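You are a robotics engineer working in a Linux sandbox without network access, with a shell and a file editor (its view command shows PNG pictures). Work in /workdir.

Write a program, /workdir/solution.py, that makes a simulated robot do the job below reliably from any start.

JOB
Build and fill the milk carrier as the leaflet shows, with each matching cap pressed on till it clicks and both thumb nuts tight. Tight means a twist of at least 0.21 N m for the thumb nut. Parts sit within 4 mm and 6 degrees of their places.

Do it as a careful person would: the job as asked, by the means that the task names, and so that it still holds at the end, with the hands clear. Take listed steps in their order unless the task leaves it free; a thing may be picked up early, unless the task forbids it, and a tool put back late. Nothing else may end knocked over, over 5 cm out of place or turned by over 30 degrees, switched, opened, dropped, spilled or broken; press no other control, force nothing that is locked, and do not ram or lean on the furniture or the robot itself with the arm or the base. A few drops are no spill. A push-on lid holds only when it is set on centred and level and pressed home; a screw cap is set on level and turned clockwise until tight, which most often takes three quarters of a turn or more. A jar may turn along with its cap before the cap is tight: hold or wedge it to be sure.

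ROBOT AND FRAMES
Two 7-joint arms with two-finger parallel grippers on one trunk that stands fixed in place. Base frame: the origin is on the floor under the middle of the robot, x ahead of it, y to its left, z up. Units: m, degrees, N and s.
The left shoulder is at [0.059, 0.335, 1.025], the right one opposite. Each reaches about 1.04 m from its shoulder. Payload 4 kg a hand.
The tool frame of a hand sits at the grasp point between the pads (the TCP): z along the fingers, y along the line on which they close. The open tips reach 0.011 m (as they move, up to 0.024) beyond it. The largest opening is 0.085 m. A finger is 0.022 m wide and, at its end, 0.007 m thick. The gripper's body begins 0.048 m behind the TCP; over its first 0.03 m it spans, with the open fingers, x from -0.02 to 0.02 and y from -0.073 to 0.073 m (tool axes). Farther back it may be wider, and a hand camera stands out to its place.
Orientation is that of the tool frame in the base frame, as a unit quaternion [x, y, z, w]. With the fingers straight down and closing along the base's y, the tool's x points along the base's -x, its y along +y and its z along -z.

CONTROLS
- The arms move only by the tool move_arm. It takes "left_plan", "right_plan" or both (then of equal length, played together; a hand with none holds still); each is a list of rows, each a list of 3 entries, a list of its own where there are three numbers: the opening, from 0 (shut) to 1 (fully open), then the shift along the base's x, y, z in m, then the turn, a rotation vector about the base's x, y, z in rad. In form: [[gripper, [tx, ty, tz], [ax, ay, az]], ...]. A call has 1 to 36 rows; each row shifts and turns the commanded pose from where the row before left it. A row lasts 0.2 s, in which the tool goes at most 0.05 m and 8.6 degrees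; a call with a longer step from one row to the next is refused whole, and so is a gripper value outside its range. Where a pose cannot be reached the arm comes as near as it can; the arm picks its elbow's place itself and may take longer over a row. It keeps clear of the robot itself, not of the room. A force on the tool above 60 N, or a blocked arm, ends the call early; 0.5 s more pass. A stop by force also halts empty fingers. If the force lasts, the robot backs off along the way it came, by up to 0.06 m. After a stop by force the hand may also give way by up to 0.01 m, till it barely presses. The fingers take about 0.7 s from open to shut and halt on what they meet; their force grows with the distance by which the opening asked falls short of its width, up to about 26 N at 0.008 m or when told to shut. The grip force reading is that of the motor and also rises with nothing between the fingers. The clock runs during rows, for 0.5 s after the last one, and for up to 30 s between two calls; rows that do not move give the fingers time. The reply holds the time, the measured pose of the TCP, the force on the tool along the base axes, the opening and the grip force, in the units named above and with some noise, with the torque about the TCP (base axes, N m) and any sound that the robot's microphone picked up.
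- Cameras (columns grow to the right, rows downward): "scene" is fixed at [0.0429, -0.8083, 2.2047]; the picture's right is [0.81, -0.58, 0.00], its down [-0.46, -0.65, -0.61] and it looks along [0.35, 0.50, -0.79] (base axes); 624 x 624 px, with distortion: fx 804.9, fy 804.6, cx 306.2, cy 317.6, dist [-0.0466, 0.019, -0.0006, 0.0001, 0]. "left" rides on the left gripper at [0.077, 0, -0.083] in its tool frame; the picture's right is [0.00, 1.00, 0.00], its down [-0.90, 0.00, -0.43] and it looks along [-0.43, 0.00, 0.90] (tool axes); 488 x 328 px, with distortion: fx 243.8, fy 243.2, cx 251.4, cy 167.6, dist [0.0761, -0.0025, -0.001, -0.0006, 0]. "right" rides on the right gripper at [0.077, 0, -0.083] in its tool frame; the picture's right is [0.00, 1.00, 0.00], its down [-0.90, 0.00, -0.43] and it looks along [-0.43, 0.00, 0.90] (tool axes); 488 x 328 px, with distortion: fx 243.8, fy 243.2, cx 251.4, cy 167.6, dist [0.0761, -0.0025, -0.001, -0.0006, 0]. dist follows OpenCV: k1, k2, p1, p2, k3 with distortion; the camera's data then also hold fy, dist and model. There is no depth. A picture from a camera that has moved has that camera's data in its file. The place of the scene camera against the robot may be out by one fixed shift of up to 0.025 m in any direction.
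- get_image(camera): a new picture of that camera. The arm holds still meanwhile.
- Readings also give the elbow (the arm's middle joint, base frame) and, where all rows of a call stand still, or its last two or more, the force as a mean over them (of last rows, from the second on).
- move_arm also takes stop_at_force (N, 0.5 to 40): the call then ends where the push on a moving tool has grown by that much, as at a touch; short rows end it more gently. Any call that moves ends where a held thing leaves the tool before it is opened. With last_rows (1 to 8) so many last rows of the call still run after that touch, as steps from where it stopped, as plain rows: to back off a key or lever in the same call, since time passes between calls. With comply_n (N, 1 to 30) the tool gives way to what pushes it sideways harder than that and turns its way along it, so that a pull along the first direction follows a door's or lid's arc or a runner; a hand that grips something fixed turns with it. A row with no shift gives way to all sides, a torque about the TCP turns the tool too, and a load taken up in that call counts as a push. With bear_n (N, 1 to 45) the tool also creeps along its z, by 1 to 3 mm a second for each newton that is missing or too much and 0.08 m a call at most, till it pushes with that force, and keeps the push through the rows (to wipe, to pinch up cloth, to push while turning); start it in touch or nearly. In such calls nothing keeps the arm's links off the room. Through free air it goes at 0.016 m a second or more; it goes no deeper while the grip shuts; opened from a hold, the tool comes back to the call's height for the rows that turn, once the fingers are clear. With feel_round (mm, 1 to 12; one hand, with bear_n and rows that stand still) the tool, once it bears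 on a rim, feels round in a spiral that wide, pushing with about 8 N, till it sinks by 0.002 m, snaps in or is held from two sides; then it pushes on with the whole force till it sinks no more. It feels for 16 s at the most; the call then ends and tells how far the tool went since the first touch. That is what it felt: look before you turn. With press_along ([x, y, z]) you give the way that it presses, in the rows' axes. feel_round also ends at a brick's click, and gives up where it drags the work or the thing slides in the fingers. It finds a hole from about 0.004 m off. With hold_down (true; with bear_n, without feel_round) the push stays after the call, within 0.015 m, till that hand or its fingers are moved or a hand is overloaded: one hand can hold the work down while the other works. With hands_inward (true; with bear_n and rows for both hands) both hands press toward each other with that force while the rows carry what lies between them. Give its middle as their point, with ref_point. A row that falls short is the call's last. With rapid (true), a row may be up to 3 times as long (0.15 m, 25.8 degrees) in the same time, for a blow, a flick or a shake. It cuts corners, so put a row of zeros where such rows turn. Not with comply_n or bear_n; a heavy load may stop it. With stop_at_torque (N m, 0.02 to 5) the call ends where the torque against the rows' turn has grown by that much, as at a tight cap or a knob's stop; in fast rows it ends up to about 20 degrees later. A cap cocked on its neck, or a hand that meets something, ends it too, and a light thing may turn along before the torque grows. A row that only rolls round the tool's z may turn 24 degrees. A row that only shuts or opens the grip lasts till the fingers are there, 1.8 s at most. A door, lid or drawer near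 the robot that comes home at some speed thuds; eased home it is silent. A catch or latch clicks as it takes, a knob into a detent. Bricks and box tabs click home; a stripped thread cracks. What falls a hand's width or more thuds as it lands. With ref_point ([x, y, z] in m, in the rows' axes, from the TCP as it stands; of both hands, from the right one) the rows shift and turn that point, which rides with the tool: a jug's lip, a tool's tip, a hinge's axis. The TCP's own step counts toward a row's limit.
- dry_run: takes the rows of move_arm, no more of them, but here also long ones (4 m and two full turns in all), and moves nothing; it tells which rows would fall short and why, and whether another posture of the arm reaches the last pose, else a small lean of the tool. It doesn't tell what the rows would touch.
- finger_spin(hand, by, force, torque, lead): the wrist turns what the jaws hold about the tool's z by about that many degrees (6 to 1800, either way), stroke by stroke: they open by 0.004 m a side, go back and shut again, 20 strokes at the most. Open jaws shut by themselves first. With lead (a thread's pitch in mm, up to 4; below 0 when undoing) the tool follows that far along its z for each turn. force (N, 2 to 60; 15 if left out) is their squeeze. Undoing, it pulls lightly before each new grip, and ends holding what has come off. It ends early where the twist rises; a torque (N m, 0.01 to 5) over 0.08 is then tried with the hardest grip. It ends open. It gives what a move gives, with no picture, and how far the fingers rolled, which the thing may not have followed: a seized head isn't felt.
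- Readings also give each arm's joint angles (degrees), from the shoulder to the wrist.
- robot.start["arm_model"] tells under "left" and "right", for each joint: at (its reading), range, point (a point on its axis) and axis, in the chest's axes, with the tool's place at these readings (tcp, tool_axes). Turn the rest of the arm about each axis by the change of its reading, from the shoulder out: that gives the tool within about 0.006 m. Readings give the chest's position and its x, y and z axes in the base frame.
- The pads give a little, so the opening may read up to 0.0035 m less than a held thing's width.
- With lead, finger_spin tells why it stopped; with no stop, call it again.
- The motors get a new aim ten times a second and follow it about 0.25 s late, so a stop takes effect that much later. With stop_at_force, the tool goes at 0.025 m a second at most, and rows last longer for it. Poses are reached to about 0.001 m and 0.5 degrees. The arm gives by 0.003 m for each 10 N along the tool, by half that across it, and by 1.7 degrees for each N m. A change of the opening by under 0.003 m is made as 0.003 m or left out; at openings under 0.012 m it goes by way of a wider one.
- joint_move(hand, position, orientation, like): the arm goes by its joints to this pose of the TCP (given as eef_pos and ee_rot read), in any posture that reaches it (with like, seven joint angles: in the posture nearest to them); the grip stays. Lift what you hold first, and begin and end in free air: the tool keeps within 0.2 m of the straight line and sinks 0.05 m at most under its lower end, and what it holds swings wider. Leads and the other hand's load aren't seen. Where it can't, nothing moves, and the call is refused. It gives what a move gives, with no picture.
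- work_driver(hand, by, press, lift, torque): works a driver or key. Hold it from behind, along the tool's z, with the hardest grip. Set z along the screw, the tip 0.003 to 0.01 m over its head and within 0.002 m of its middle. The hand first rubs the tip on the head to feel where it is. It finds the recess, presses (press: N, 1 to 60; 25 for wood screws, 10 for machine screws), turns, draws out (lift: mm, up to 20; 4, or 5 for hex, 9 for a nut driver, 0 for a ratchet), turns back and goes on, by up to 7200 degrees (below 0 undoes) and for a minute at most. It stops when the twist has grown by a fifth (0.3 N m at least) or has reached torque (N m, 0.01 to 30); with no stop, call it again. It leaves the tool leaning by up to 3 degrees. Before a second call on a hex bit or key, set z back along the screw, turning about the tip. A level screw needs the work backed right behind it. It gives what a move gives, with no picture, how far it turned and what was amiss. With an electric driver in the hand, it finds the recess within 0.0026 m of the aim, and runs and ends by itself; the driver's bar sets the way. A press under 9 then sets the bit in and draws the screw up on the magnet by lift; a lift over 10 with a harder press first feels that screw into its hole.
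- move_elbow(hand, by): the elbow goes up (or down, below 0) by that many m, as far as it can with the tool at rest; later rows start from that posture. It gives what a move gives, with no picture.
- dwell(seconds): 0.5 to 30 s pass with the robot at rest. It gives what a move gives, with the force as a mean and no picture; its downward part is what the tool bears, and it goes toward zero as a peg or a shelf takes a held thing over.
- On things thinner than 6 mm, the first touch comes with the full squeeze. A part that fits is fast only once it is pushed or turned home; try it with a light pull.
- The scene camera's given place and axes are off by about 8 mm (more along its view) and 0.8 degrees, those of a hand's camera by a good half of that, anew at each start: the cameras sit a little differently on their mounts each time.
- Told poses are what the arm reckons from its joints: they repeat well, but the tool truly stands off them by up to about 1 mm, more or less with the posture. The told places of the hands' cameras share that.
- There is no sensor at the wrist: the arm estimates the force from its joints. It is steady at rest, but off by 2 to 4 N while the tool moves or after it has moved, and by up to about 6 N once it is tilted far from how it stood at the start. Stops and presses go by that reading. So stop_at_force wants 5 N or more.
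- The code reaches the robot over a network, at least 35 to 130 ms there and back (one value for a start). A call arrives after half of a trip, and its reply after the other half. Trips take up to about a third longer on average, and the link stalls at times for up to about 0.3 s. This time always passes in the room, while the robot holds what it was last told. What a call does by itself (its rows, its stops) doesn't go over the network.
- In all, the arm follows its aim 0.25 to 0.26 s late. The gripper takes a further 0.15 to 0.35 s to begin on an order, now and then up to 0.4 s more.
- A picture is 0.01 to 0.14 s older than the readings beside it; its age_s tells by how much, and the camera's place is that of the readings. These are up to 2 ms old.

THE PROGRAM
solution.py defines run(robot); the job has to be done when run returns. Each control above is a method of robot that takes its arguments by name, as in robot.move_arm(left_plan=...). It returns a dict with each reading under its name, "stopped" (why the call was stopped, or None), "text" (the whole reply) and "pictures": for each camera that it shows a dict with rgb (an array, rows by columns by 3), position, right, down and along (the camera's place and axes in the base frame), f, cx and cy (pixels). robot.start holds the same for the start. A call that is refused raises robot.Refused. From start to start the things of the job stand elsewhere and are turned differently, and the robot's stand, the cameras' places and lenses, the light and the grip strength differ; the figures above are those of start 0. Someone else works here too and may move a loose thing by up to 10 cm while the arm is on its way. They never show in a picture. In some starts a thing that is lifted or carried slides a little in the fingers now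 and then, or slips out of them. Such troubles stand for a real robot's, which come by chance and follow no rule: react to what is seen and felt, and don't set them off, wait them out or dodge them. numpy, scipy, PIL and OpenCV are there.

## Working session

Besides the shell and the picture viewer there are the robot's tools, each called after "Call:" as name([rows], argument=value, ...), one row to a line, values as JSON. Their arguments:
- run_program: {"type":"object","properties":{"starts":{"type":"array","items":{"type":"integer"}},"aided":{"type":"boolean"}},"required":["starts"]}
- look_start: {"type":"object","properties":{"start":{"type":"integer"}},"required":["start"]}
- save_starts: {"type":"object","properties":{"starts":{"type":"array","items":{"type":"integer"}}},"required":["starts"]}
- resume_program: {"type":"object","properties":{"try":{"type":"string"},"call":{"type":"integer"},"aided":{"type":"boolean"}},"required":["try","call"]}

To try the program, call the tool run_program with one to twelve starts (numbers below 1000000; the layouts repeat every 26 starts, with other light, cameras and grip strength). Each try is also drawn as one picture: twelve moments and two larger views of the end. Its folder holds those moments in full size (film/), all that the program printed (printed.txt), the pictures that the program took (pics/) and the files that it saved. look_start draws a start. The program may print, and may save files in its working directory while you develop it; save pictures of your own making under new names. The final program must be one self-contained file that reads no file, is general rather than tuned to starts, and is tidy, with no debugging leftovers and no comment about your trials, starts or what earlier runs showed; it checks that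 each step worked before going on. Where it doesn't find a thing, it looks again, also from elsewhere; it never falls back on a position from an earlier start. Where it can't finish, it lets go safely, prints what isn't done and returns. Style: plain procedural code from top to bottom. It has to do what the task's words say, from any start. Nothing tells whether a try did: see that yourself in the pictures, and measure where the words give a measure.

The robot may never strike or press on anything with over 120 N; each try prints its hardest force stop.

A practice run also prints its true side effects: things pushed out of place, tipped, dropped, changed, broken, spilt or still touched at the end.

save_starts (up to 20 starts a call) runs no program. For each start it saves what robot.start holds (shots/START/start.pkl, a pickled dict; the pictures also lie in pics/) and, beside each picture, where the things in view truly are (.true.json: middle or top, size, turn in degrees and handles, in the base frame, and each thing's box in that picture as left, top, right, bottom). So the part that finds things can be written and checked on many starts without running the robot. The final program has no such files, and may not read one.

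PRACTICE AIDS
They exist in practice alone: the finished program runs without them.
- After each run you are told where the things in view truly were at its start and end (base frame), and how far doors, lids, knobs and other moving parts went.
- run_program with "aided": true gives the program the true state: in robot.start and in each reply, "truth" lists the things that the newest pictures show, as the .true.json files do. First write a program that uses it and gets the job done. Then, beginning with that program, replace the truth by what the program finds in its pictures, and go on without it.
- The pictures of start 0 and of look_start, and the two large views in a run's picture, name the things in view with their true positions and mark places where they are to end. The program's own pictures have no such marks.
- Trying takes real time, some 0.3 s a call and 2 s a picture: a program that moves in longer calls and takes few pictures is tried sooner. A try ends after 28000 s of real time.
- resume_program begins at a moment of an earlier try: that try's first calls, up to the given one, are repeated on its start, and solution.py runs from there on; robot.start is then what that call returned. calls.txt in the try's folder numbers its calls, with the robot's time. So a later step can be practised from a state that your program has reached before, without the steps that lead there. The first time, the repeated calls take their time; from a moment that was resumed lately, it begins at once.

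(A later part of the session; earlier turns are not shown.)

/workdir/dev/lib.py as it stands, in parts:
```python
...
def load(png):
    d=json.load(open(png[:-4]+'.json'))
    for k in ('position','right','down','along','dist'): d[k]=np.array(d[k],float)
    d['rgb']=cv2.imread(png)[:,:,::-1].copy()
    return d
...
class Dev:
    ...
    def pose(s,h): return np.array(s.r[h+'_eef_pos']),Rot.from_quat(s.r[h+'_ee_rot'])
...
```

```bash
mkdir -p /workdir/src; cd /workdir; cat > src/a_base.py <<'E'
"""Build the milk carrier, fill it, cap the bottles and screw the handle on.

Things are modelled as boxes and edges. Colours find them, their edges give their exact
places, and every move is checked against the boxes before it is made.
Lengths are in metres and angles in radians. A "frame" is a 4 x 4 pose. A "pose" of a hand is
(x, y, z, twist, lean about x, lean about y), where twist is the heading of its camera side.
"""
import itertools

import cv2
import numpy as np
from scipy.optimize import least_squares
from scipy.spatial.transform import Rotation

DEG = np.pi / 180
TABLE = 0.74
SIDES = ("left", "right")
DOWN = np.diag([1.0, -1.0, -1.0])
UP = np.array([0, 0, 1.0, 0, 0, 0])
WIDEST = 0.085
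WRIST, UPPER_ARM, FOREARM = 0.3097, 0.4208, 0.3143
CAMERA_AT = np.array([0.077, 0.0, -0.083])
CAMERA_AXES = np.array([[0, 1, 0], [-0.9026, 0, -0.4305], [-0.4305, 0, 0.9026]]).T

STATE = {}   # the robot and its last reply
HANDS = {}   # for each hand: shoulder, aim, opening, camera mount and what it holds
THINGS = {}  # for each thing found: its kind and its frame


class Trouble(Exception):
    """A step could not be done."""


# ---------------------------------------------------------------- geometry

def frame(x=0.0, y=0.0, z=0.0, yaw=0.0, tilt=(0.0, 0.0)):
    result = np.eye(4)
    result[:3, :3] = cv2.Rodrigues(np.array([0.0, 0.0, yaw]))[0] @ cv2.Rodrigues(np.array([*tilt, 0.0], float))[0]
    result[:3, 3] = x, y, z
    return result


def placed(where, points):
    return np.asarray(points) @ where[:3, :3].T + where[:3, 3]


def yaw_of(where):
    return np.arctan2(where[1, 0], where[0, 0])


def wrapped(angle, period=2 * np.pi):
    return (angle + period / 2) % period - period / 2


def unit(vectors):
    return vectors / (np.linalg.norm(vectors, axis=-1, keepdims=True) + 1e-12)


def box(x0, x1, y0, y1, z0, z1):
    """A box as a matrix whose columns are its three half axes and its middle."""
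    result = np.diag([abs(x1 - x0) / 2, abs(y1 - y0) / 2, abs(z1 - z0) / 2, 1.0])
    result[:3, 3] = (x0 + x1) / 2, (y0 + y1) / 2, (z0 + z1) / 2
    return result


def beam(start, end, across):
    """A box from start to end with the half axis `across` and a third one of across[3]."""
    result = np.eye(4)
    along = (np.array(end) - start) / 2
    result[:3] = np.column_stack([along, across[:3], unit(np.cross(along, across[:3])) * across[3], along + start])
    return result


def cylinder(radius, z0, z1):
    return [frame(yaw=k * 45 * DEG) @ box(-0.96 * radius, 0.96 * radius, -0.4 * radius, 0.4 * radius, z0, z1)
            for k in range(4)]


def gaps(moving, fixed, far=0.03):
    """For each set of boxes in `moving`, its least distance from the `fixed` boxes, up to `far`."""
    result = np.full(len(moving), far)
    if not len(fixed):
        return result
    apart = np.abs(moving[:, :, None, :3, 3] - fixed[:, :3, 3])
    apart -= np.abs(moving[:, :, None, :3, :3]).sum(-1) + np.abs(fixed[:, :3, :3]).sum(-1)
    k, i, j = np.nonzero(apart.max(-1) < far)
    a, b = moving[k, i, :3], fixed[j, :3]
    rows_a, rows_b = a[:, :, :3].transpose(0, 2, 1), b[:, :, :3].transpose(0, 2, 1)
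    crossed = np.cross(unit(rows_a)[:, :, None], unit(rows_b)[:, None]).reshape(-1, 9, 3)
    axes = unit(np.concatenate([rows_a, rows_b, crossed + 1e-9], 1))
    gap = np.abs(axes @ (a - b)[:, :, 3:])[..., 0] - np.abs(axes @ a[:, :, :3]).sum(2) - np.abs(axes @ b[:, :, :3]).sum(2)
    np.minimum.at(result, k, gap.max(1))
    return result


def hidden(eye, points, boxes, slack=0.0015):
    """Which points a box hides from the eye."""
    if not len(boxes):
        return np.zeros(len(points), bool)
    inverse = np.linalg.inv(boxes)
    start = inverse[:, :3, :3] @ eye + inverse[:, :3, 3]
    step = np.einsum("bij,pj->pbi", inverse[:, :3, :3], points - eye) + 1e-12
    near, far = (-np.sign(step) - start) / step, (np.sign(step) - start) / step
    through = np.minimum(far.min(2), 1) - np.maximum(near.max(2), 0)
    return through.max(1) * np.linalg.norm(points - eye, axis=1) > slack


# ---------------------------------------------------------------- the hands

def tip_of(opening):
    """How far the finger tips reach beyond the TCP."""
    return np.sqrt(0.0571 ** 2 - (opening / 2 - 0.0047) ** 2) - 0.0329


def hand_boxes(opening):
    tip, half, shut = tip_of(opening), opening / 2, 1 - opening / WIDEST
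    boxes = [box(-0.02, 0.02, -0.045, 0.045, -0.08, -0.048), box(-0.0375, 0.0375, -0.044, 0.044, -0.14, -0.075),
             box(-0.056, -0.03, -0.025, 0.025, -0.118, -0.08), box(0.03, 0.1, -0.016, 0.016, -0.118, -0.08),
             box(-0.047, 0.083, -0.047, 0.047, -0.175, -0.133), box(-0.046, 0.046, -0.046, 0.046, -0.36, -0.175)]
    for s in (-1, 1):
        knuckle = np.array([0, s * (0.065 - 0.007 * shut ** 2), -0.087 + 0.024 * shut])
        boxes += [box(-0.011, 0.011, s * half, s * (half + 0.008), tip - 0.038, tip),
                  box(-0.009, 0.009, s * half, s * (half + 0.0145), tip - 0.038, tip - 0.008),
                  box(-0.0195, 0.0195, s * (half + 0.001), s * (half + 0.031), tip - 0.06, tip - 0.038),
                  beam([0, s * (half + 0.025), tip - 0.048], knuckle, [0.0195, 0, 0, 0.008]),
                  box(-0.0195, 0.0195, s * 0.03, knuckle[1] + s * 0.008, -0.095, knuckle[2] + 0.007)]
    return np.array(boxes)


def frames_of(poses):
    poses = np.atleast_2d(poses)
    result = np.tile(np.eye(4), (len(poses), 1, 1))
    turn = Rotation.from_rotvec(poses[:, 3:4] * [0, 0, 1]) * Rotation.from_rotvec(poses[:, [4, 5, 5]] * [1, 1, 0])
    result[:, :3, :3] = turn.as_matrix() @ DOWN
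    result[:, :3, 3] = poses[:, :3]
    return result


def frame_of(pose):
    return frames_of(pose)[0]


def azimuth(side, point):
    away = np.asarray(point)[..., :2] - HANDS[side]["shoulder"][:2]
    return np.arctan2(away[..., 1], away[..., 0])


def pose_of(side, where, twist_near=None):
    """The pose for a tool frame, with the twist that keeps the last joint nearest to its middle."""
    turn = Rotation.from_matrix(where[:3, :3] @ DOWN)
    near = azimuth(side, where[:3, 3] - WRIST * where[:3, 2]) if twist_near is None else twist_near
    twist = near + wrapped(2 * np.arctan2(*turn.as_quat()[2:]) - near)
    lean = (Rotation.from_rotvec([0, 0, -twist]) * turn).as_rotvec()
    return np.array([*where[:3, 3], twist, lean[0], lean[1]])


def posture(side, poses):
    """With the elbow on top: the wrist's distance from the shoulder, its bend and its roll."""
    poses = np.atleast_2d(poses)
    frames = frames_of(poses)
    across, along = frames[:, :3, 0], frames[:, :3, 2]
    wrist = frames[:, :3, 3] - WRIST * along
    line = wrist - HANDS[side]["shoulder"]
    distance = np.linalg.norm(line, axis=1)
    line = unit(line)
    cosine = np.clip((distance ** 2 + FOREARM ** 2 - UPPER_ARM ** 2) / (2 * distance * FOREARM), -1, 1)[:, None]
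    forearm = cosine * line - np.sqrt(1 - cosine ** 2) * unit([0, 0, 1] - line * line[:, 2:])
    bend = np.arccos(np.clip((forearm * along).sum(1), -1, 1))
    roll = np.arctan2((np.cross(across, forearm) * along).sum(1), (across * forearm).sum(1))
    rough = poses[:, 3] - azimuth(side, wrist)
    return distance, bend, rough + wrapped(roll - rough)


def reach(side, poses):
    """How far inside the arm's easy reach the poses lie; below zero they lie outside it."""
    distance, bend, roll = posture(side, poses)
    return np.min([0.727 - distance, distance - 0.38, 0.1 * (112 * DEG - bend), 0.1 * (bend - 18 * DEG),
                   0.1 * (165 * DEG - np.abs(roll))], axis=0)


def between(poses, step=0.045, turn=8 * DEG):
    """The poses after the first one, with as many put between them as the steps need."""
    result = []
    for a, b in zip(poses[:-1], poses[1:]):
        count = int(max(1, np.ceil(np.linalg.norm((b - a)[:3]) / step - 1e-6), np.ceil(np.linalg.norm((b - a)[3:]) / turn - 1e-6)))
        while count > 1 and turned(np.linspace(a, b, count + 1)).max() > turn:
            count += 1
        result.extend(np.linspace(a, b, count + 1)[1:])
    return np.array(result)


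def turns(poses):
    axes = frames_of(poses)[:, :3, :3]
    return Rotation.from_matrix(axes[1:] @ axes[:-1].transpose(0, 2, 1)).as_rotvec()


def turned(poses):
    return np.linalg.norm(turns(poses), axis=1)


def tool(side):
    """The tool frame as the arm last read it."""
    reply = STATE["reply"]
    result = np.eye(4)
    result[:3, :3] = Rotation.from_quat(reply[side + "_ee_rot"]).as_matrix()
    result[:3, 3] = reply[side + "_eef_pos"]
    return result


def reading(side, name):
    return np.array(STATE["reply"][side + "_" + name], float)


def read_pose(side):
    roll = HANDS[side]["roll sign"] * reading(side, "joint angles")[6] * DEG
    where = tool(side)
    return pose_of(side, where, azimuth(side, where[:3, 3] - WRIST * where[:3, 2]) + roll)


def begin(robot):
    STATE.clear()
    THINGS.clear()
    STATE.update(robot=robot, reply=robot.start)
    chest = np.array(robot.start["chest axes"], float)
    for side in SIDES:
        model = robot.start["arm_model"][side]
        HANDS[side] = {"shoulder": robot.start["chest position"] + np.array(model["point"][1]) @ chest,
                       "roll sign": -np.sign(np.dot(model["axis"][6], model["tool_axes"][2])),
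                       "opening": WIDEST, "mount": np.zeros(6), "holds": None}
        HANDS[side]["aim"] = read_pose(side)
        HANDS[side]["home"] = HANDS[side]["aim"].copy()


def move(side, *poses, step=0.045, turn=8 * DEG, rest=0, opening=None, **options):
    """Go through the poses in straight lines. Returns why the arm was stopped, or None."""
    hand = HANDS[side]
    if opening is not None:
        hand["opening"] = opening
    path = np.array([hand["aim"], *(between([hand["aim"], *poses], step, turn) if poses else [])])
    path = np.concatenate([path, np.tile(path[-1], (rest if poses else max(rest, 1), 1))])
    grip = float(np.clip(hand["opening"] / WIDEST, 0, 1))
    rows = [[grip, shift.tolist(), spin.tolist()] for shift, spin in zip(np.diff(path[:, :3], axis=0), turns(path))]
    for first in range(0, len(rows), 36):
        reply = STATE["reply"] = STATE["robot"].move_arm(**{side + "_plan": rows[first:first + 36]}, **options)
        if reply["stopped"]:
            break
    now = pose_of(side, tool(side), path[-1, 3]) if not reply["stopped"] else read_pose(side)
    strayed = np.abs(now - path[-1]).max() > 0.03 or np.linalg.norm((now - path[-1])[:3]) > 0.006
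    hand["aim"] = read_pose(side) if reply["stopped"] or strayed or "bear_n" in options else path[-1]
    return reply["stopped"] or ("fell short" if strayed and "bear_n" not in options else None)

E
cat > dev/survey_data.py <<'E'
import sys,time,pickle; sys.path.insert(0,'/workdir/dev')
exec(open('/workdir/src/a_base.py').read())
shots=[]
def shot(h,tag):
    c=dict(STATE['robot'].get_image(camera=h)['pictures'][h]);r=STATE['reply']
    c.update(cam=h,tag=tag,tcp=r[h+'_eef_pos'],quat=r[h+'_ee_rot'],joints=r[h+'_joint angles'],elbow=r[h+'_elbow'],opening=r[h+'_opening'],aim=HANDS[h]['aim'])
    shots.append(c)
    d,b,ro=posture(h,HANDS[h]['aim'])
    print(h,tag,np.round(HANDS[h]['aim'],3),r[h+'_joint angles'],r[h+'_elbow'],d.round(3),(b/DEG).round(),(ro/DEG).round(),r['clock'],file=LOG)
def view(h,target,dist,heading,roll,lean):
    for k in range(12):
        R=(Rotation.from_rotvec([0,0,heading])*Rotation.from_rotvec([0,-(lean+k*4*DEG),0])*Rotation.from_rotvec([0,0,roll])).as_matrix()@DOWN
        T=np.eye(4);T[:3,:3]=R
        d=dist
        while True:
            T[:3,3]=target-R@CAMERA_AXES[:,2]*d-R@CAMERA_AT
            if T[2,3]>0.995 or d>0.7:break
            d+=0.01
        q=pose_of(h,T)
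        if reach(h,q)[0]>0 and d<0.7: return q
def go(h,q,tag):
    if q is None: print('no view',h,tag);return
    s=move(h,q,rest=1)
    if s: print(h,tag,s)
    shot(h,tag)
def run(robot):
    global LOG;LOG=open('log.txt','w')
    begin(robot)
    fl=[t for t in robot.start['truth'] if t['name']=='carrier floor'][0];ld=[t for t in robot.start['truth'] if t['name']=='long divider'][0]
    H=round(ld['yaw']/45)*45*DEG;F=np.array(fl['centre']);F[2]=0.75
    ex=np.array([np.cos(H),np.sin(H),0]);ey=np.array([-ex[1],ex[0],0])
    def park(h):
        a=azimuth(h,HANDS[h]['home']);p=HANDS[h]['shoulder']+0.38*np.array([np.cos(a),np.sin(a),0])
        return np.array([p[0],p[1],1.1,a,0,-15*DEG])
    for h in SIDES:
        q=HANDS[h]['aim'].copy();q[2]=1.1
        s=move(h,q,park(h));print(h,'park',s,STATE['reply'][h+'_joint angles'],STATE['reply'][h+'_elbow'],file=LOG)
    tg=[F+ey*o-ex*0.02 for o in(0.33,0.1,-0.16,-0.40)]
    for h in SIDES:
        for t in tg:
            if min(SIDES,key=lambda s:np.linalg.norm(t-HANDS[s]['shoulder']))==h: go(h,view(h,t,0.45,H,0,26*DEG),'survey')
        for roll,lean in((-70,25),(0,35),(70,25)):
            go(h,view(h,F,0.36,azimuth(h,F),roll*DEG,lean*DEG),'cal')
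        move(h,park(h))
    c=dict(robot.get_image(camera='scene')['pictures']['scene']);c.update(cam='scene',tag='scene');shots.append(c)
    pickle.dump({'start':robot.start,'shots':shots},open('data.pkl','wb'));LOG.close()
E
cp dev/survey_data.py solution.py; python -c "
exec(open('src/a_base.py').read())
import pickle
class R: start=pickle.load(open('shots/3/start.pkl','rb'))
begin(R);print(HANDS)
for s in SIDES: print(posture(s,HANDS[s]['aim']),R.start[s+'_joint angles'])
print(gaps(hand_boxes(0.02)[None],np.array([box(-1,1,-1,1,.03,.05)])))
"
```

```text
{'left': {'shoulder': array([0.06363368, 0.33397464, 1.0248    ]), 'roll sign': np.float64(-1.0), 'opening': 0.085, 'mount': array([0., 0., 0., 0., 0., 0.]), 'holds': None, 'aim': array([ 0.3735    ,  0.0456    ,  1.0458    , -3.14159265, -0.        ,
       -0.        ]), 'home': array([ 0.3735    ,  0.0456    ,  1.0458    , -3.14159265, -0.        ,
       -0.        ])}, 'right': {'shoulder': array([ 0.06336632, -0.33442536,  1.0248    ]), 'roll sign': np.float64(1.0), 'opening': 0.085, 'mount': array([0., 0., 0., 0., 0., 0.]), 'holds': None, 'aim': array([ 0.5077    , -0.3676    ,  0.9961    , -3.14159265, -0.        ,
       -0.        ]), 'home': array([ 0.5077    , -0.3676    ,  0.9961    , -3.14159265, -0.        ,
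       -0.        ])}}
(array([0.53715878]), array([1.33536376]), array([-2.39210384])) [38.9, 16.4, -4.3, 87.1, 1.2, 76.5, 136.8]
(array([0.52677697]), array([1.20814414]), array([-3.06706937])) [39.4, 36.8, 75.8, 90.6, -36.1, 81.1, -140.4]
[0.0060465]
```

Call:
run_program(starts=[0,3,8,15], aided=true)

```text
start 0: the program ran to its end; ended at 43 s after 25 calls; force stops 0; side effects: none; picture: runs/011_start0/film.png
truly, at the start (base frame, m): carrier floor middle [0.697, 0.019, 0.844], turned -92.0 degrees; end board middle [0.756, 0.425, 0.835], turned -91.0 degrees; side board middle [0.753, 0.334, 0.78], turned -1.0 degrees; short divider middle [0.751, 0.228, 0.775], turned -91.0 degrees; freezer block middle [0.607, -0.35, 0.792], turned 117.0 degrees; end board middle [0.754, 0.377, 0.835], turned -91.0 degrees; side board middle [0.752, 0.3, 0.78], turned -1.0 degrees; short divider middle [0.75, 0.196, 0.775], turned -91.0 degrees; freezer block middle [0.765, -0.275, 0.792], turned -89.0 degrees; long divider middle [0.751, 0.264, 0.775], turned -1.0 degrees; handle bar middle [0.826, 0.037, 0.748], turned -89.0 degrees; plain milk bottle middle [0.693, -0.352, 0.81], turned 51.0 degrees; cacao milk bottle middle [0.706, -0.207, 0.81], turned 111.0 degrees; cacao milk bottle middle [0.617, -0.241, 0.81], turned 54.0 degrees; plain milk bottle middle [0.804, -0.158, 0.81], turned -90.0 degrees; thumb nut middle [0.549, -0.106, 0.748], turned -88.0 degrees
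truly, at the end (base frame, m): carrier floor middle [0.697, 0.019, 0.844], turned -92.0 degrees; end board middle [0.756, 0.425, 0.835], turned -91.0 degrees; side board middle [0.753, 0.334, 0.78], turned -1.0 degrees; short divider middle [0.751, 0.228, 0.775], turned -91.0 degrees; freezer block middle [0.607, -0.35, 0.792], turned 117.0 degrees; end board middle [0.754, 0.377, 0.835], turned -91.0 degrees; side board middle [0.752, 0.3, 0.78], turned -1.0 degrees; short divider middle [0.75, 0.196, 0.775], turned -91.0 degrees; freezer block middle [0.765, -0.275, 0.792], turned -89.0 degrees; long divider middle [0.751, 0.264, 0.775], turned -1.0 degrees; handle bar middle [0.826, 0.037, 0.748], turned -89.0 degrees; plain milk bottle middle [0.693, -0.352, 0.81], turned 51.0 degrees; cacao milk bottle middle [0.706, -0.207, 0.81], turned 111.0 degrees; cacao milk bottle middle [0.617, -0.241, 0.81], turned 54.0 degrees; plain milk bottle middle [0.804, -0.158, 0.81], turned -90.0 degrees; thumb nut middle [0.549, -0.106, 0.748], turned -88.0 degrees

start 3: the program ran to its end; ended at 43 s after 25 calls; force stops 0; side effects: none; picture: runs/011_start3/film.png
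truly, at the start (base frame, m): carrier floor middle [0.718, -0.091, 0.844], turned -86.0 degrees; end board middle [0.705, 0.333, 0.835], turned -102.0 degrees; side board middle [0.687, 0.244, 0.78], turned -12.0 degrees; short divider middle [0.665, 0.14, 0.775], turned -102.0 degrees; freezer block middle [0.679, -0.439, 0.792], turned 2.0 degrees; end board middle [0.695, 0.286, 0.835], turned -102.0 degrees; side board middle [0.68, 0.211, 0.78], turned -12.0 degrees; short divider middle [0.659, 0.109, 0.775], turned -102.0 degrees; freezer block middle [0.517, -0.092, 0.792], turned -112.0 degrees; long divider middle [0.672, 0.176, 0.775], turned -12.0 degrees; handle bar middle [0.854, -0.038, 0.748], turned -97.0 degrees; plain milk bottle middle [0.627, -0.284, 0.81], turned 5.0 degrees; cacao milk bottle middle [0.77, -0.391, 0.81], turned -37.0 degrees; cacao milk bottle middle [0.582, -0.395, 0.81], turned 68.0 degrees; plain milk bottle middle [0.521, -0.486, 0.81], turned -41.0 degrees; thumb nut middle [0.582, -0.119, 0.748], turned 149.0 degrees
truly, at the end (base frame, m): carrier floor middle [0.718, -0.091, 0.844], turned -86.0 degrees; end board middle [0.705, 0.333, 0.835], turned -102.0 degrees; side board middle [0.687, 0.244, 0.78], turned -12.0 degrees; short divider middle [0.665, 0.14, 0.775], turned -102.0 degrees; freezer block middle [0.679, -0.439, 0.792], turned 2.0 degrees; end board middle [0.695, 0.286, 0.835], turned -102.0 degrees; side board middle [0.68, 0.211, 0.78], turned -12.0 degrees; short divider middle [0.659, 0.109, 0.775], turned -102.0 degrees; freezer block middle [0.517, -0.092, 0.792], turned -112.0 degrees; long divider middle [0.672, 0.176, 0.775], turned -12.0 degrees; handle bar middle [0.854, -0.038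, 0.748], turned -97.0 degrees; plain milk bottle middle [0.627, -0.284, 0.81], turned 5.0 degrees; cacao milk bottle middle [0.77, -0.391, 0.81], turned -37.0 degrees; cacao milk bottle middle [0.582, -0.395, 0.81], turned 68.0 degrees; plain milk bottle middle [0.521, -0.486, 0.81], turned -41.0 degrees; thumb nut middle [0.582, -0.119, 0.748], turned 149.0 degrees

start 8: the program ran to its end; ended at 34 s after 19 calls; force stops 0; side effects: none; picture: runs/011_start8/film.png
truly, at the start (base frame, m): carrier floor middle [0.405, -0.589, 0.844], turned -135.0 degrees; end board middle [0.706, -0.318, 0.835], turned -137.0 degrees; side board middle [0.639, -0.38, 0.78], turned -47.0 degrees; short divider middle [0.561, -0.451, 0.775], turned -137.0 degrees; freezer block middle [0.111, -0.663, 0.792], turned -4.0 degrees; end board middle [0.671, -0.351, 0.835], turned -137.0 degrees; side board middle [0.614, -0.403, 0.78], turned -47.0 degrees; short divider middle [0.537, -0.473, 0.775], turned -137.0 degrees; freezer block middle [0.193, -0.558, 0.792], turned 149.0 degrees; long divider middle [0.587, -0.427, 0.775], turned -47.0 degrees; handle bar middle [0.426, -0.784, 0.748], turned 44.0 degrees; plain milk bottle middle [0.072, -0.873, 0.81], turned -10.0 degrees; cacao milk bottle middle [0.038, -0.745, 0.81], turned -135.0 degrees; cacao milk bottle middle [0.27, -0.758, 0.81], turned -137.0 degrees; plain milk bottle middle [0.272, -0.932, 0.81], turned 118.0 degrees; thumb nut middle [0.358, -0.413, 0.748], turned -123.0 degrees
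truly, at the end (base frame, m): carrier floor middle [0.405, -0.589, 0.844], turned -135.0 degrees; end board middle [0.706, -0.318, 0.835], turned -137.0 degrees; side board middle [0.639, -0.38, 0.78], turned -47.0 degrees; short divider middle [0.561, -0.451, 0.775], turned -137.0 degrees; freezer block middle [0.111, -0.663, 0.792], turned -4.0 degrees; end board middle [0.671, -0.351, 0.835], turned -137.0 degrees; side board middle [0.614, -0.403, 0.78], turned -47.0 degrees; short divider middle [0.537, -0.473, 0.775], turned -137.0 degrees; freezer block middle [0.193, -0.558, 0.792], turned 149.0 degrees; long divider middle [0.587, -0.427, 0.775], turned -47.0 degrees; handle bar middle [0.426, -0.784, 0.748], turned 44.0 degrees; plain milk bottle middle [0.072, -0.873, 0.81], turned -10.0 degrees; cacao milk bottle middle [0.038, -0.745, 0.81], turned -135.0 degrees; cacao milk bottle middle [0.27, -0.758, 0.81], turned -137.0 degrees; plain milk bottle middle [0.272, -0.932, 0.81], turned 118.0 degrees; thumb nut middle [0.358, -0.413, 0.748], turned -123.0 degrees
no view right cal
no view right cal
no view right cal

start 15: the program ran to its end; ended at 39 s after 23 calls; force stops 0; side effects: none; picture: runs/011_start15/film.png
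truly, at the start (base frame, m): carrier floor middle [0.624, 0.441, 0.844], turned -45.0 degrees; end board middle [0.356, 0.735, 0.835], turned -44.0 degrees; side board middle [0.421, 0.672, 0.78], turned 46.0 degrees; short divider middle [0.497, 0.598, 0.775], turned -44.0 degrees; freezer block middle [0.578, 0.31, 0.792], turned -149.0 degrees; end board middle [0.39, 0.702, 0.835], turned -44.0 degrees; side board middle [0.445, 0.648, 0.78], turned 46.0 degrees; short divider middle [0.519, 0.575, 0.775], turned -44.0 degrees; freezer block middle [0.666, 0.151, 0.792], turned -158.0 degrees; long divider middle [0.471, 0.623, 0.775], turned 46.0 degrees; handle bar middle [0.698, 0.601, 0.748], turned -49.0 degrees; plain milk bottle middle [0.743, 0.2, 0.81], turned 163.0 degrees; cacao milk bottle middle [0.937, 0.211, 0.81], turned -48.0 degrees; cacao milk bottle middle [0.782, 0.067, 0.81], turned -141.0 degrees; plain milk bottle middle [0.873, 0.394, 0.81], turned -179.0 degrees; thumb nut middle [0.692, 0.274, 0.748], turned -35.0 degrees
truly, at the end (base frame, m): carrier floor middle [0.624, 0.441, 0.844], turned -45.0 degrees; end board middle [0.356, 0.735, 0.835], turned -44.0 degrees; side board middle [0.421, 0.672, 0.78], turned 46.0 degrees; short divider middle [0.497, 0.598, 0.775], turned -44.0 degrees; freezer block middle [0.578, 0.31, 0.792], turned -149.0 degrees; end board middle [0.39, 0.702, 0.835], turned -44.0 degrees; side board middle [0.445, 0.648, 0.78], turned 46.0 degrees; short divider middle [0.519, 0.575, 0.775], turned -44.0 degrees; freezer block middle [0.666, 0.151, 0.792], turned -158.0 degrees; long divider middle [0.471, 0.623, 0.775], turned 46.0 degrees; handle bar middle [0.698, 0.601, 0.748], turned -49.0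 degrees; plain milk bottle middle [0.743, 0.2, 0.81], turned 163.0 degrees; cacao milk bottle middle [0.937, 0.211, 0.81], turned -48.0 degrees; cacao milk bottle middle [0.782, 0.067, 0.81], turned -141.0 degrees; plain milk bottle middle [0.873, 0.394, 0.81], turned -179.0 degrees; thumb nut middle [0.692, 0.274, 0.748], turned -35.0 degrees
no view left survey
```

```bash
cd /workdir; cat runs/011_start{0,3,8,15}/log.txt
```

```text
left park None [-9.3, -1.5, -24.6, 99.9, -1.2, 66.3, 2.1] [0.046, 0.334, 1.4449]
right park None [-52.2, -1.3, -53.6, 99.3, -2.1, 66.4, 4.0] [0.0449, -0.3229, 1.445]
left survey [ 0.64   0.349  1.092 -0.     0.    -0.454] [-12.6, 19.7, -14.6, 80.6, 6.2, 54.5, -2.8] [0.1961, 0.3661, 1.4221] [0.564] [54.] [-2.] 12.7
left survey [ 0.64   0.119  1.092  0.    -0.    -0.454] [16.7, 26.3, -14.4, 70.6, 21.0, 62.0, -35.0] [0.2392, 0.282, 1.403] [0.604] [61.] [30.] 14.8
left cal [ 0.586 -0.017  0.998 -1.682  0.41  -0.149] [13.7, 34.6, -36.7, 80.2, 34.6, 50.2, 37.4] [0.2911, 0.281, 1.373] [0.565] [45.] [-58.] 18.3
left cal [ 0.628  0.053  1.003 -0.46   0.    -0.611] [12.6, 26.6, -19.2, 92.7, 19.3, 27.8, -15.2] [0.2432, 0.295, 1.4018] [0.513] [27.] [-0.] 21.2
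left cal [ 0.659  0.129  0.998  0.762 -0.41  -0.149] [13.4, 30.0, -4.9, 80.7, -2.1, 44.9, -59.7] [0.2659, 0.2871, 1.389] [0.565] [45.] [58.] 24.1
right survey [ 0.64  -0.141  1.092  0.    -0.    -0.454] [-2.0, 30.0, -43.9, 72.0, 38.4, 66.1, -43.7] [0.2659, -0.344, 1.391] [0.598] [60.] [-27.] 28.9
right survey [ 0.64  -0.381  1.092  0.    -0.    -0.454] [-37.7, 26.2, -49.5, 79.4, 25.7, 57.7, -12.9] [0.1991, -0.447, 1.4051] [0.568] [55.] [7.] 31.1
right cal [ 0.663 -0.092  0.998 -0.719  0.41  -0.149] [0.1, 36.5, -35.0, 76.3, 24.8, 48.8, -78.5] [0.3071, -0.336, 1.365] [0.583] [47.] [-58.] 33.5
right cal [ 0.63  -0.018  1.003  0.503  0.    -0.611] [0.7, 34.6, -45.2, 88.6, 46.5, 36.6, -35.1] [0.295, -0.334, 1.3739] [0.531] [28.] [-0.] 36.4
right cal [ 0.585  0.05   0.998  1.725 -0.41  -0.149] [7.5, 44.3, -59.6, 76.4, 54.6, 60.4, 27.3] [0.349, -0.3002, 1.33] [0.583] [47.] [58.] 39.3
left park None [44.2, -1.6, 2.1, 100.1, -0.1, 66.6, 1.0] [0.0549, 0.3422, 1.4449]
right park None [42.1, -2.9, 45.5, 100.6, 2.5, 66.4, -1.3] [0.0531, -0.3461, 1.445]
left survey [ 0.661  0.239  1.092 -0.     0.    -0.454] [25.9, 23.2, 23.5, 75.7, -7.6, 56.9, -3.4] [0.2139, 0.262, 1.4098] [0.584] [57.] [14.] 12.8
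left survey [ 0.661  0.009  1.092  0.     0.    -0.454] [45.6, 37.3, 25.3, 52.8, -3.2, 69.1, -27.5] [0.244, 0.15, 1.358] [0.662] [70.] [38.] 14.8
left cal [ 0.604 -0.114  0.998 -1.798  0.41  -0.149] [40.0, 39.1, -1.3, 64.4, 5.3, 51.6, 59.9] [0.266, 0.1639, 1.3519] [0.626] [52.] [-60.] 18.5
left cal [ 0.654 -0.049  1.003 -0.576 -0.    -0.611] [38.6, 33.9, 10.7, 78.3, -12.4, 33.8, 9.6] [0.2481, 0.187, 1.373] [0.575] [33.] [0.] 21.3
left cal [ 0.693  0.022  0.998  0.646 -0.41  -0.149] [37.7, 40.7, 27.7, 64.4, -28.3, 55.8, -45.2] [0.2832, 0.1661, 1.3422] [0.626] [52.] [60.] 24.1
right survey [ 0.661 -0.251  1.092 -0.     0.    -0.454] [36.3, 26.0, 43.7, 76.3, -20.8, 58.9, 6.8] [0.216, -0.224, 1.401] [0.583] [56.] [-12.] 29.1
right survey [ 0.661 -0.491  1.092 -0.     0.    -0.454] [4.2, 28.3, 40.3, 71.8, -33.5, 64.9, 37.7] [0.2631, -0.3221, 1.393] [0.598] [59.] [22.] 31.3
right cal [ 0.669 -0.196  0.998 -0.866  0.41  -0.149] [38.6, 34.2, 48.2, 83.9, -42.3, 53.3, -30.1] [0.252, -0.186, 1.3701] [0.553] [44.] [-57.] 33.7
right cal [ 0.646 -0.118  1.003  0.356  0.    -0.611] [40.6, 25.8, 30.3, 95.4, -30.1, 29.7, 25.5] [0.205, -0.214, 1.4022] [0.501] [26.] [0.] 36.5
right cal [ 0.612 -0.044  0.998  1.578 -0.41  -0.149] [40.2, 29.1, 17.8, 83.3, -8.9, 44.2, 69.0] [0.2209, -0.201, 1.3922] [0.553] [44.] [57.] 39.4
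left park None [45.6, -1.4, -2.3, 100.0, -0.5, 66.4, 1.4] [0.056, 0.342, 1.4449]
right park None [-10.6, -1.9, 22.4, 100.3, 0.5, 66.4, 0.7] [0.048, -0.334, 1.4451]
left cal [ 0.267 -0.485  1.    -2.438  0.607 -0.221] [71.2, 56.0, -21.1, 39.2, 28.9, 51.2, 51.1] [0.1778, 0.003, 1.2621] [0.695] [50.] [-59.] 12.8
left cal [ 0.365 -0.482  0.999 -1.216 -0.    -0.75 ] [64.6, 55.8, -14.5, 42.0, 17.1, 40.4, -7.2] [0.2141, 0.0189, 1.263] [0.689] [40.] [0.] 15.9
left cal [ 0.442 -0.42   1.     0.005 -0.607 -0.221] [58.2, 55.2, -9.2, 38.7, 3.3, 49.5, -62.8] [0.2458, 0.04, 1.2659] [0.695] [50.] [59.] 19.1
right survey [ 0.598 -0.316  1.092 -0.785  0.    -0.454] [17.5, 20.3, 5.6, 78.7, 21.2, 68.1, -63.3] [0.2019, -0.2911, 1.4189] [0.573] [69.] [-66.] 24.3
right survey [ 0.436 -0.478  1.092 -0.785  0.    -0.454] [3.0, -3.2, 13.3, 106.9, 18.2, 55.9, -42.2] [0.0381, -0.337, 1.4452] [0.447] [56.] [-43.] 26.4
right survey [ 0.252 -0.662  1.092 -0.785 -0.    -0.454] [-2.0, -15.3, 51.7, 111.5, 9.1, 52.7, 6.6] [-0.0458, -0.3341, 1.4319] [0.426] [53.] [27.] 28.5
right survey [ 0.082 -0.832  1.092 -0.785 -0.    -0.454] [28.8, -29.7, 102.4, 88.5, 15.8, 62.6, 31.6] [-0.1119, -0.4391, 1.393] [0.534] [65.] [63.] 30.8
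left park None [-10.9, -1.7, 19.6, 100.2, 0.6, 66.4, 0.7] [0.0479, 0.334, 1.4449]
right park None [61.3, -1.8, 10.9, 100.3, -0.1, 66.4, 0.8] [0.0589, -0.3428, 1.4449]
left survey [ 0.351  0.634  1.092  0.785 -0.    -0.454] [-18.4, -3.8, 26.9, 107.3, 1.9, 50.1, -0.2] [0.034, 0.3279, 1.4452] [0.445] [50.] [-1.] 10.9
left survey [ 0.513  0.472  1.092  0.785  0.    -0.454] [-0.8, 7.4, 7.5, 95.8, 17.3, 56.8, -43.8] [0.115, 0.3358, 1.4419] [0.499] [57.] [46.] 13.1
left survey [ 0.697  0.288  1.092  0.785  0.    -0.454] [16.3, 35.5, 4.5, 54.0, 19.8, 77.0, -60.0] [0.2959, 0.267, 1.3669] [0.658] [78.] [62.] 15.2
left cal [ 0.557  0.346  0.998 -1.037  0.41  -0.149] [-16.1, 14.6, -21.3, 106.0, 18.7, 37.1, 43.3] [0.158, 0.3641, 1.433] [0.448] [36.] [-51.] 18.9
left cal [ 0.549  0.427  1.003  0.185 -0.    -0.611] [-17.6, 9.2, -6.8, 116.6, 2.2, 19.4, -1.2] [0.1219, 0.3551, 1.44] [0.395] [19.] [0.] 21.7
left cal [ 0.527  0.506  0.998  1.407 -0.41  -0.149] [-17.4, 13.4, 8.3, 106.4, -13.1, 36.7, -46.5] [0.152, 0.3651, 1.434] [0.448] [36.] [51.] 24.5
right cal [ 0.624  0.288  1.001 -0.277  0.541 -0.197] [51.6, 57.9, 24.0, 31.2, -29.1, 61.2, -53.3] [0.2871, -0.053, 1.2461] [0.709] [59.] [-61.] 29.9
right cal [ 0.569  0.365  0.997  0.945  0.    -0.681] [66.0, 60.1, 46.7, 37.5, -49.9, 54.2, 17.4] [0.2162, 0.003, 1.2302] [0.7] [48.] [0.] 33.0
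right cal [ 0.479  0.393  1.001  2.167 -0.541 -0.197] [71.9, 59.5, 44.8, 32.8, -40.4, 62.7, 75.3] [0.1799, 0.0149, 1.234] [0.709] [59.] [61.] 36.0
```

```bash
cd /workdir; python - <<'E'
s=open('dev/survey_data.py').read()
s=s.replace("for k in range(12):","for k in sorted(range(-8,10),key=abs):")
s=s.replace("if reach(h,q)[0]>0 and d<0.7","if reach(h,q)[0]>0.003 and d<0.7")
s=s.replace("for roll,lean in((-70,25),(0,35),(70,25))","for roll,lean in((-80,15),(0,26),(80,15))")
open('dev/survey_data.py','w').write(s)
E
cp dev/survey_data.py solution.py
```

```text
(no output)
```

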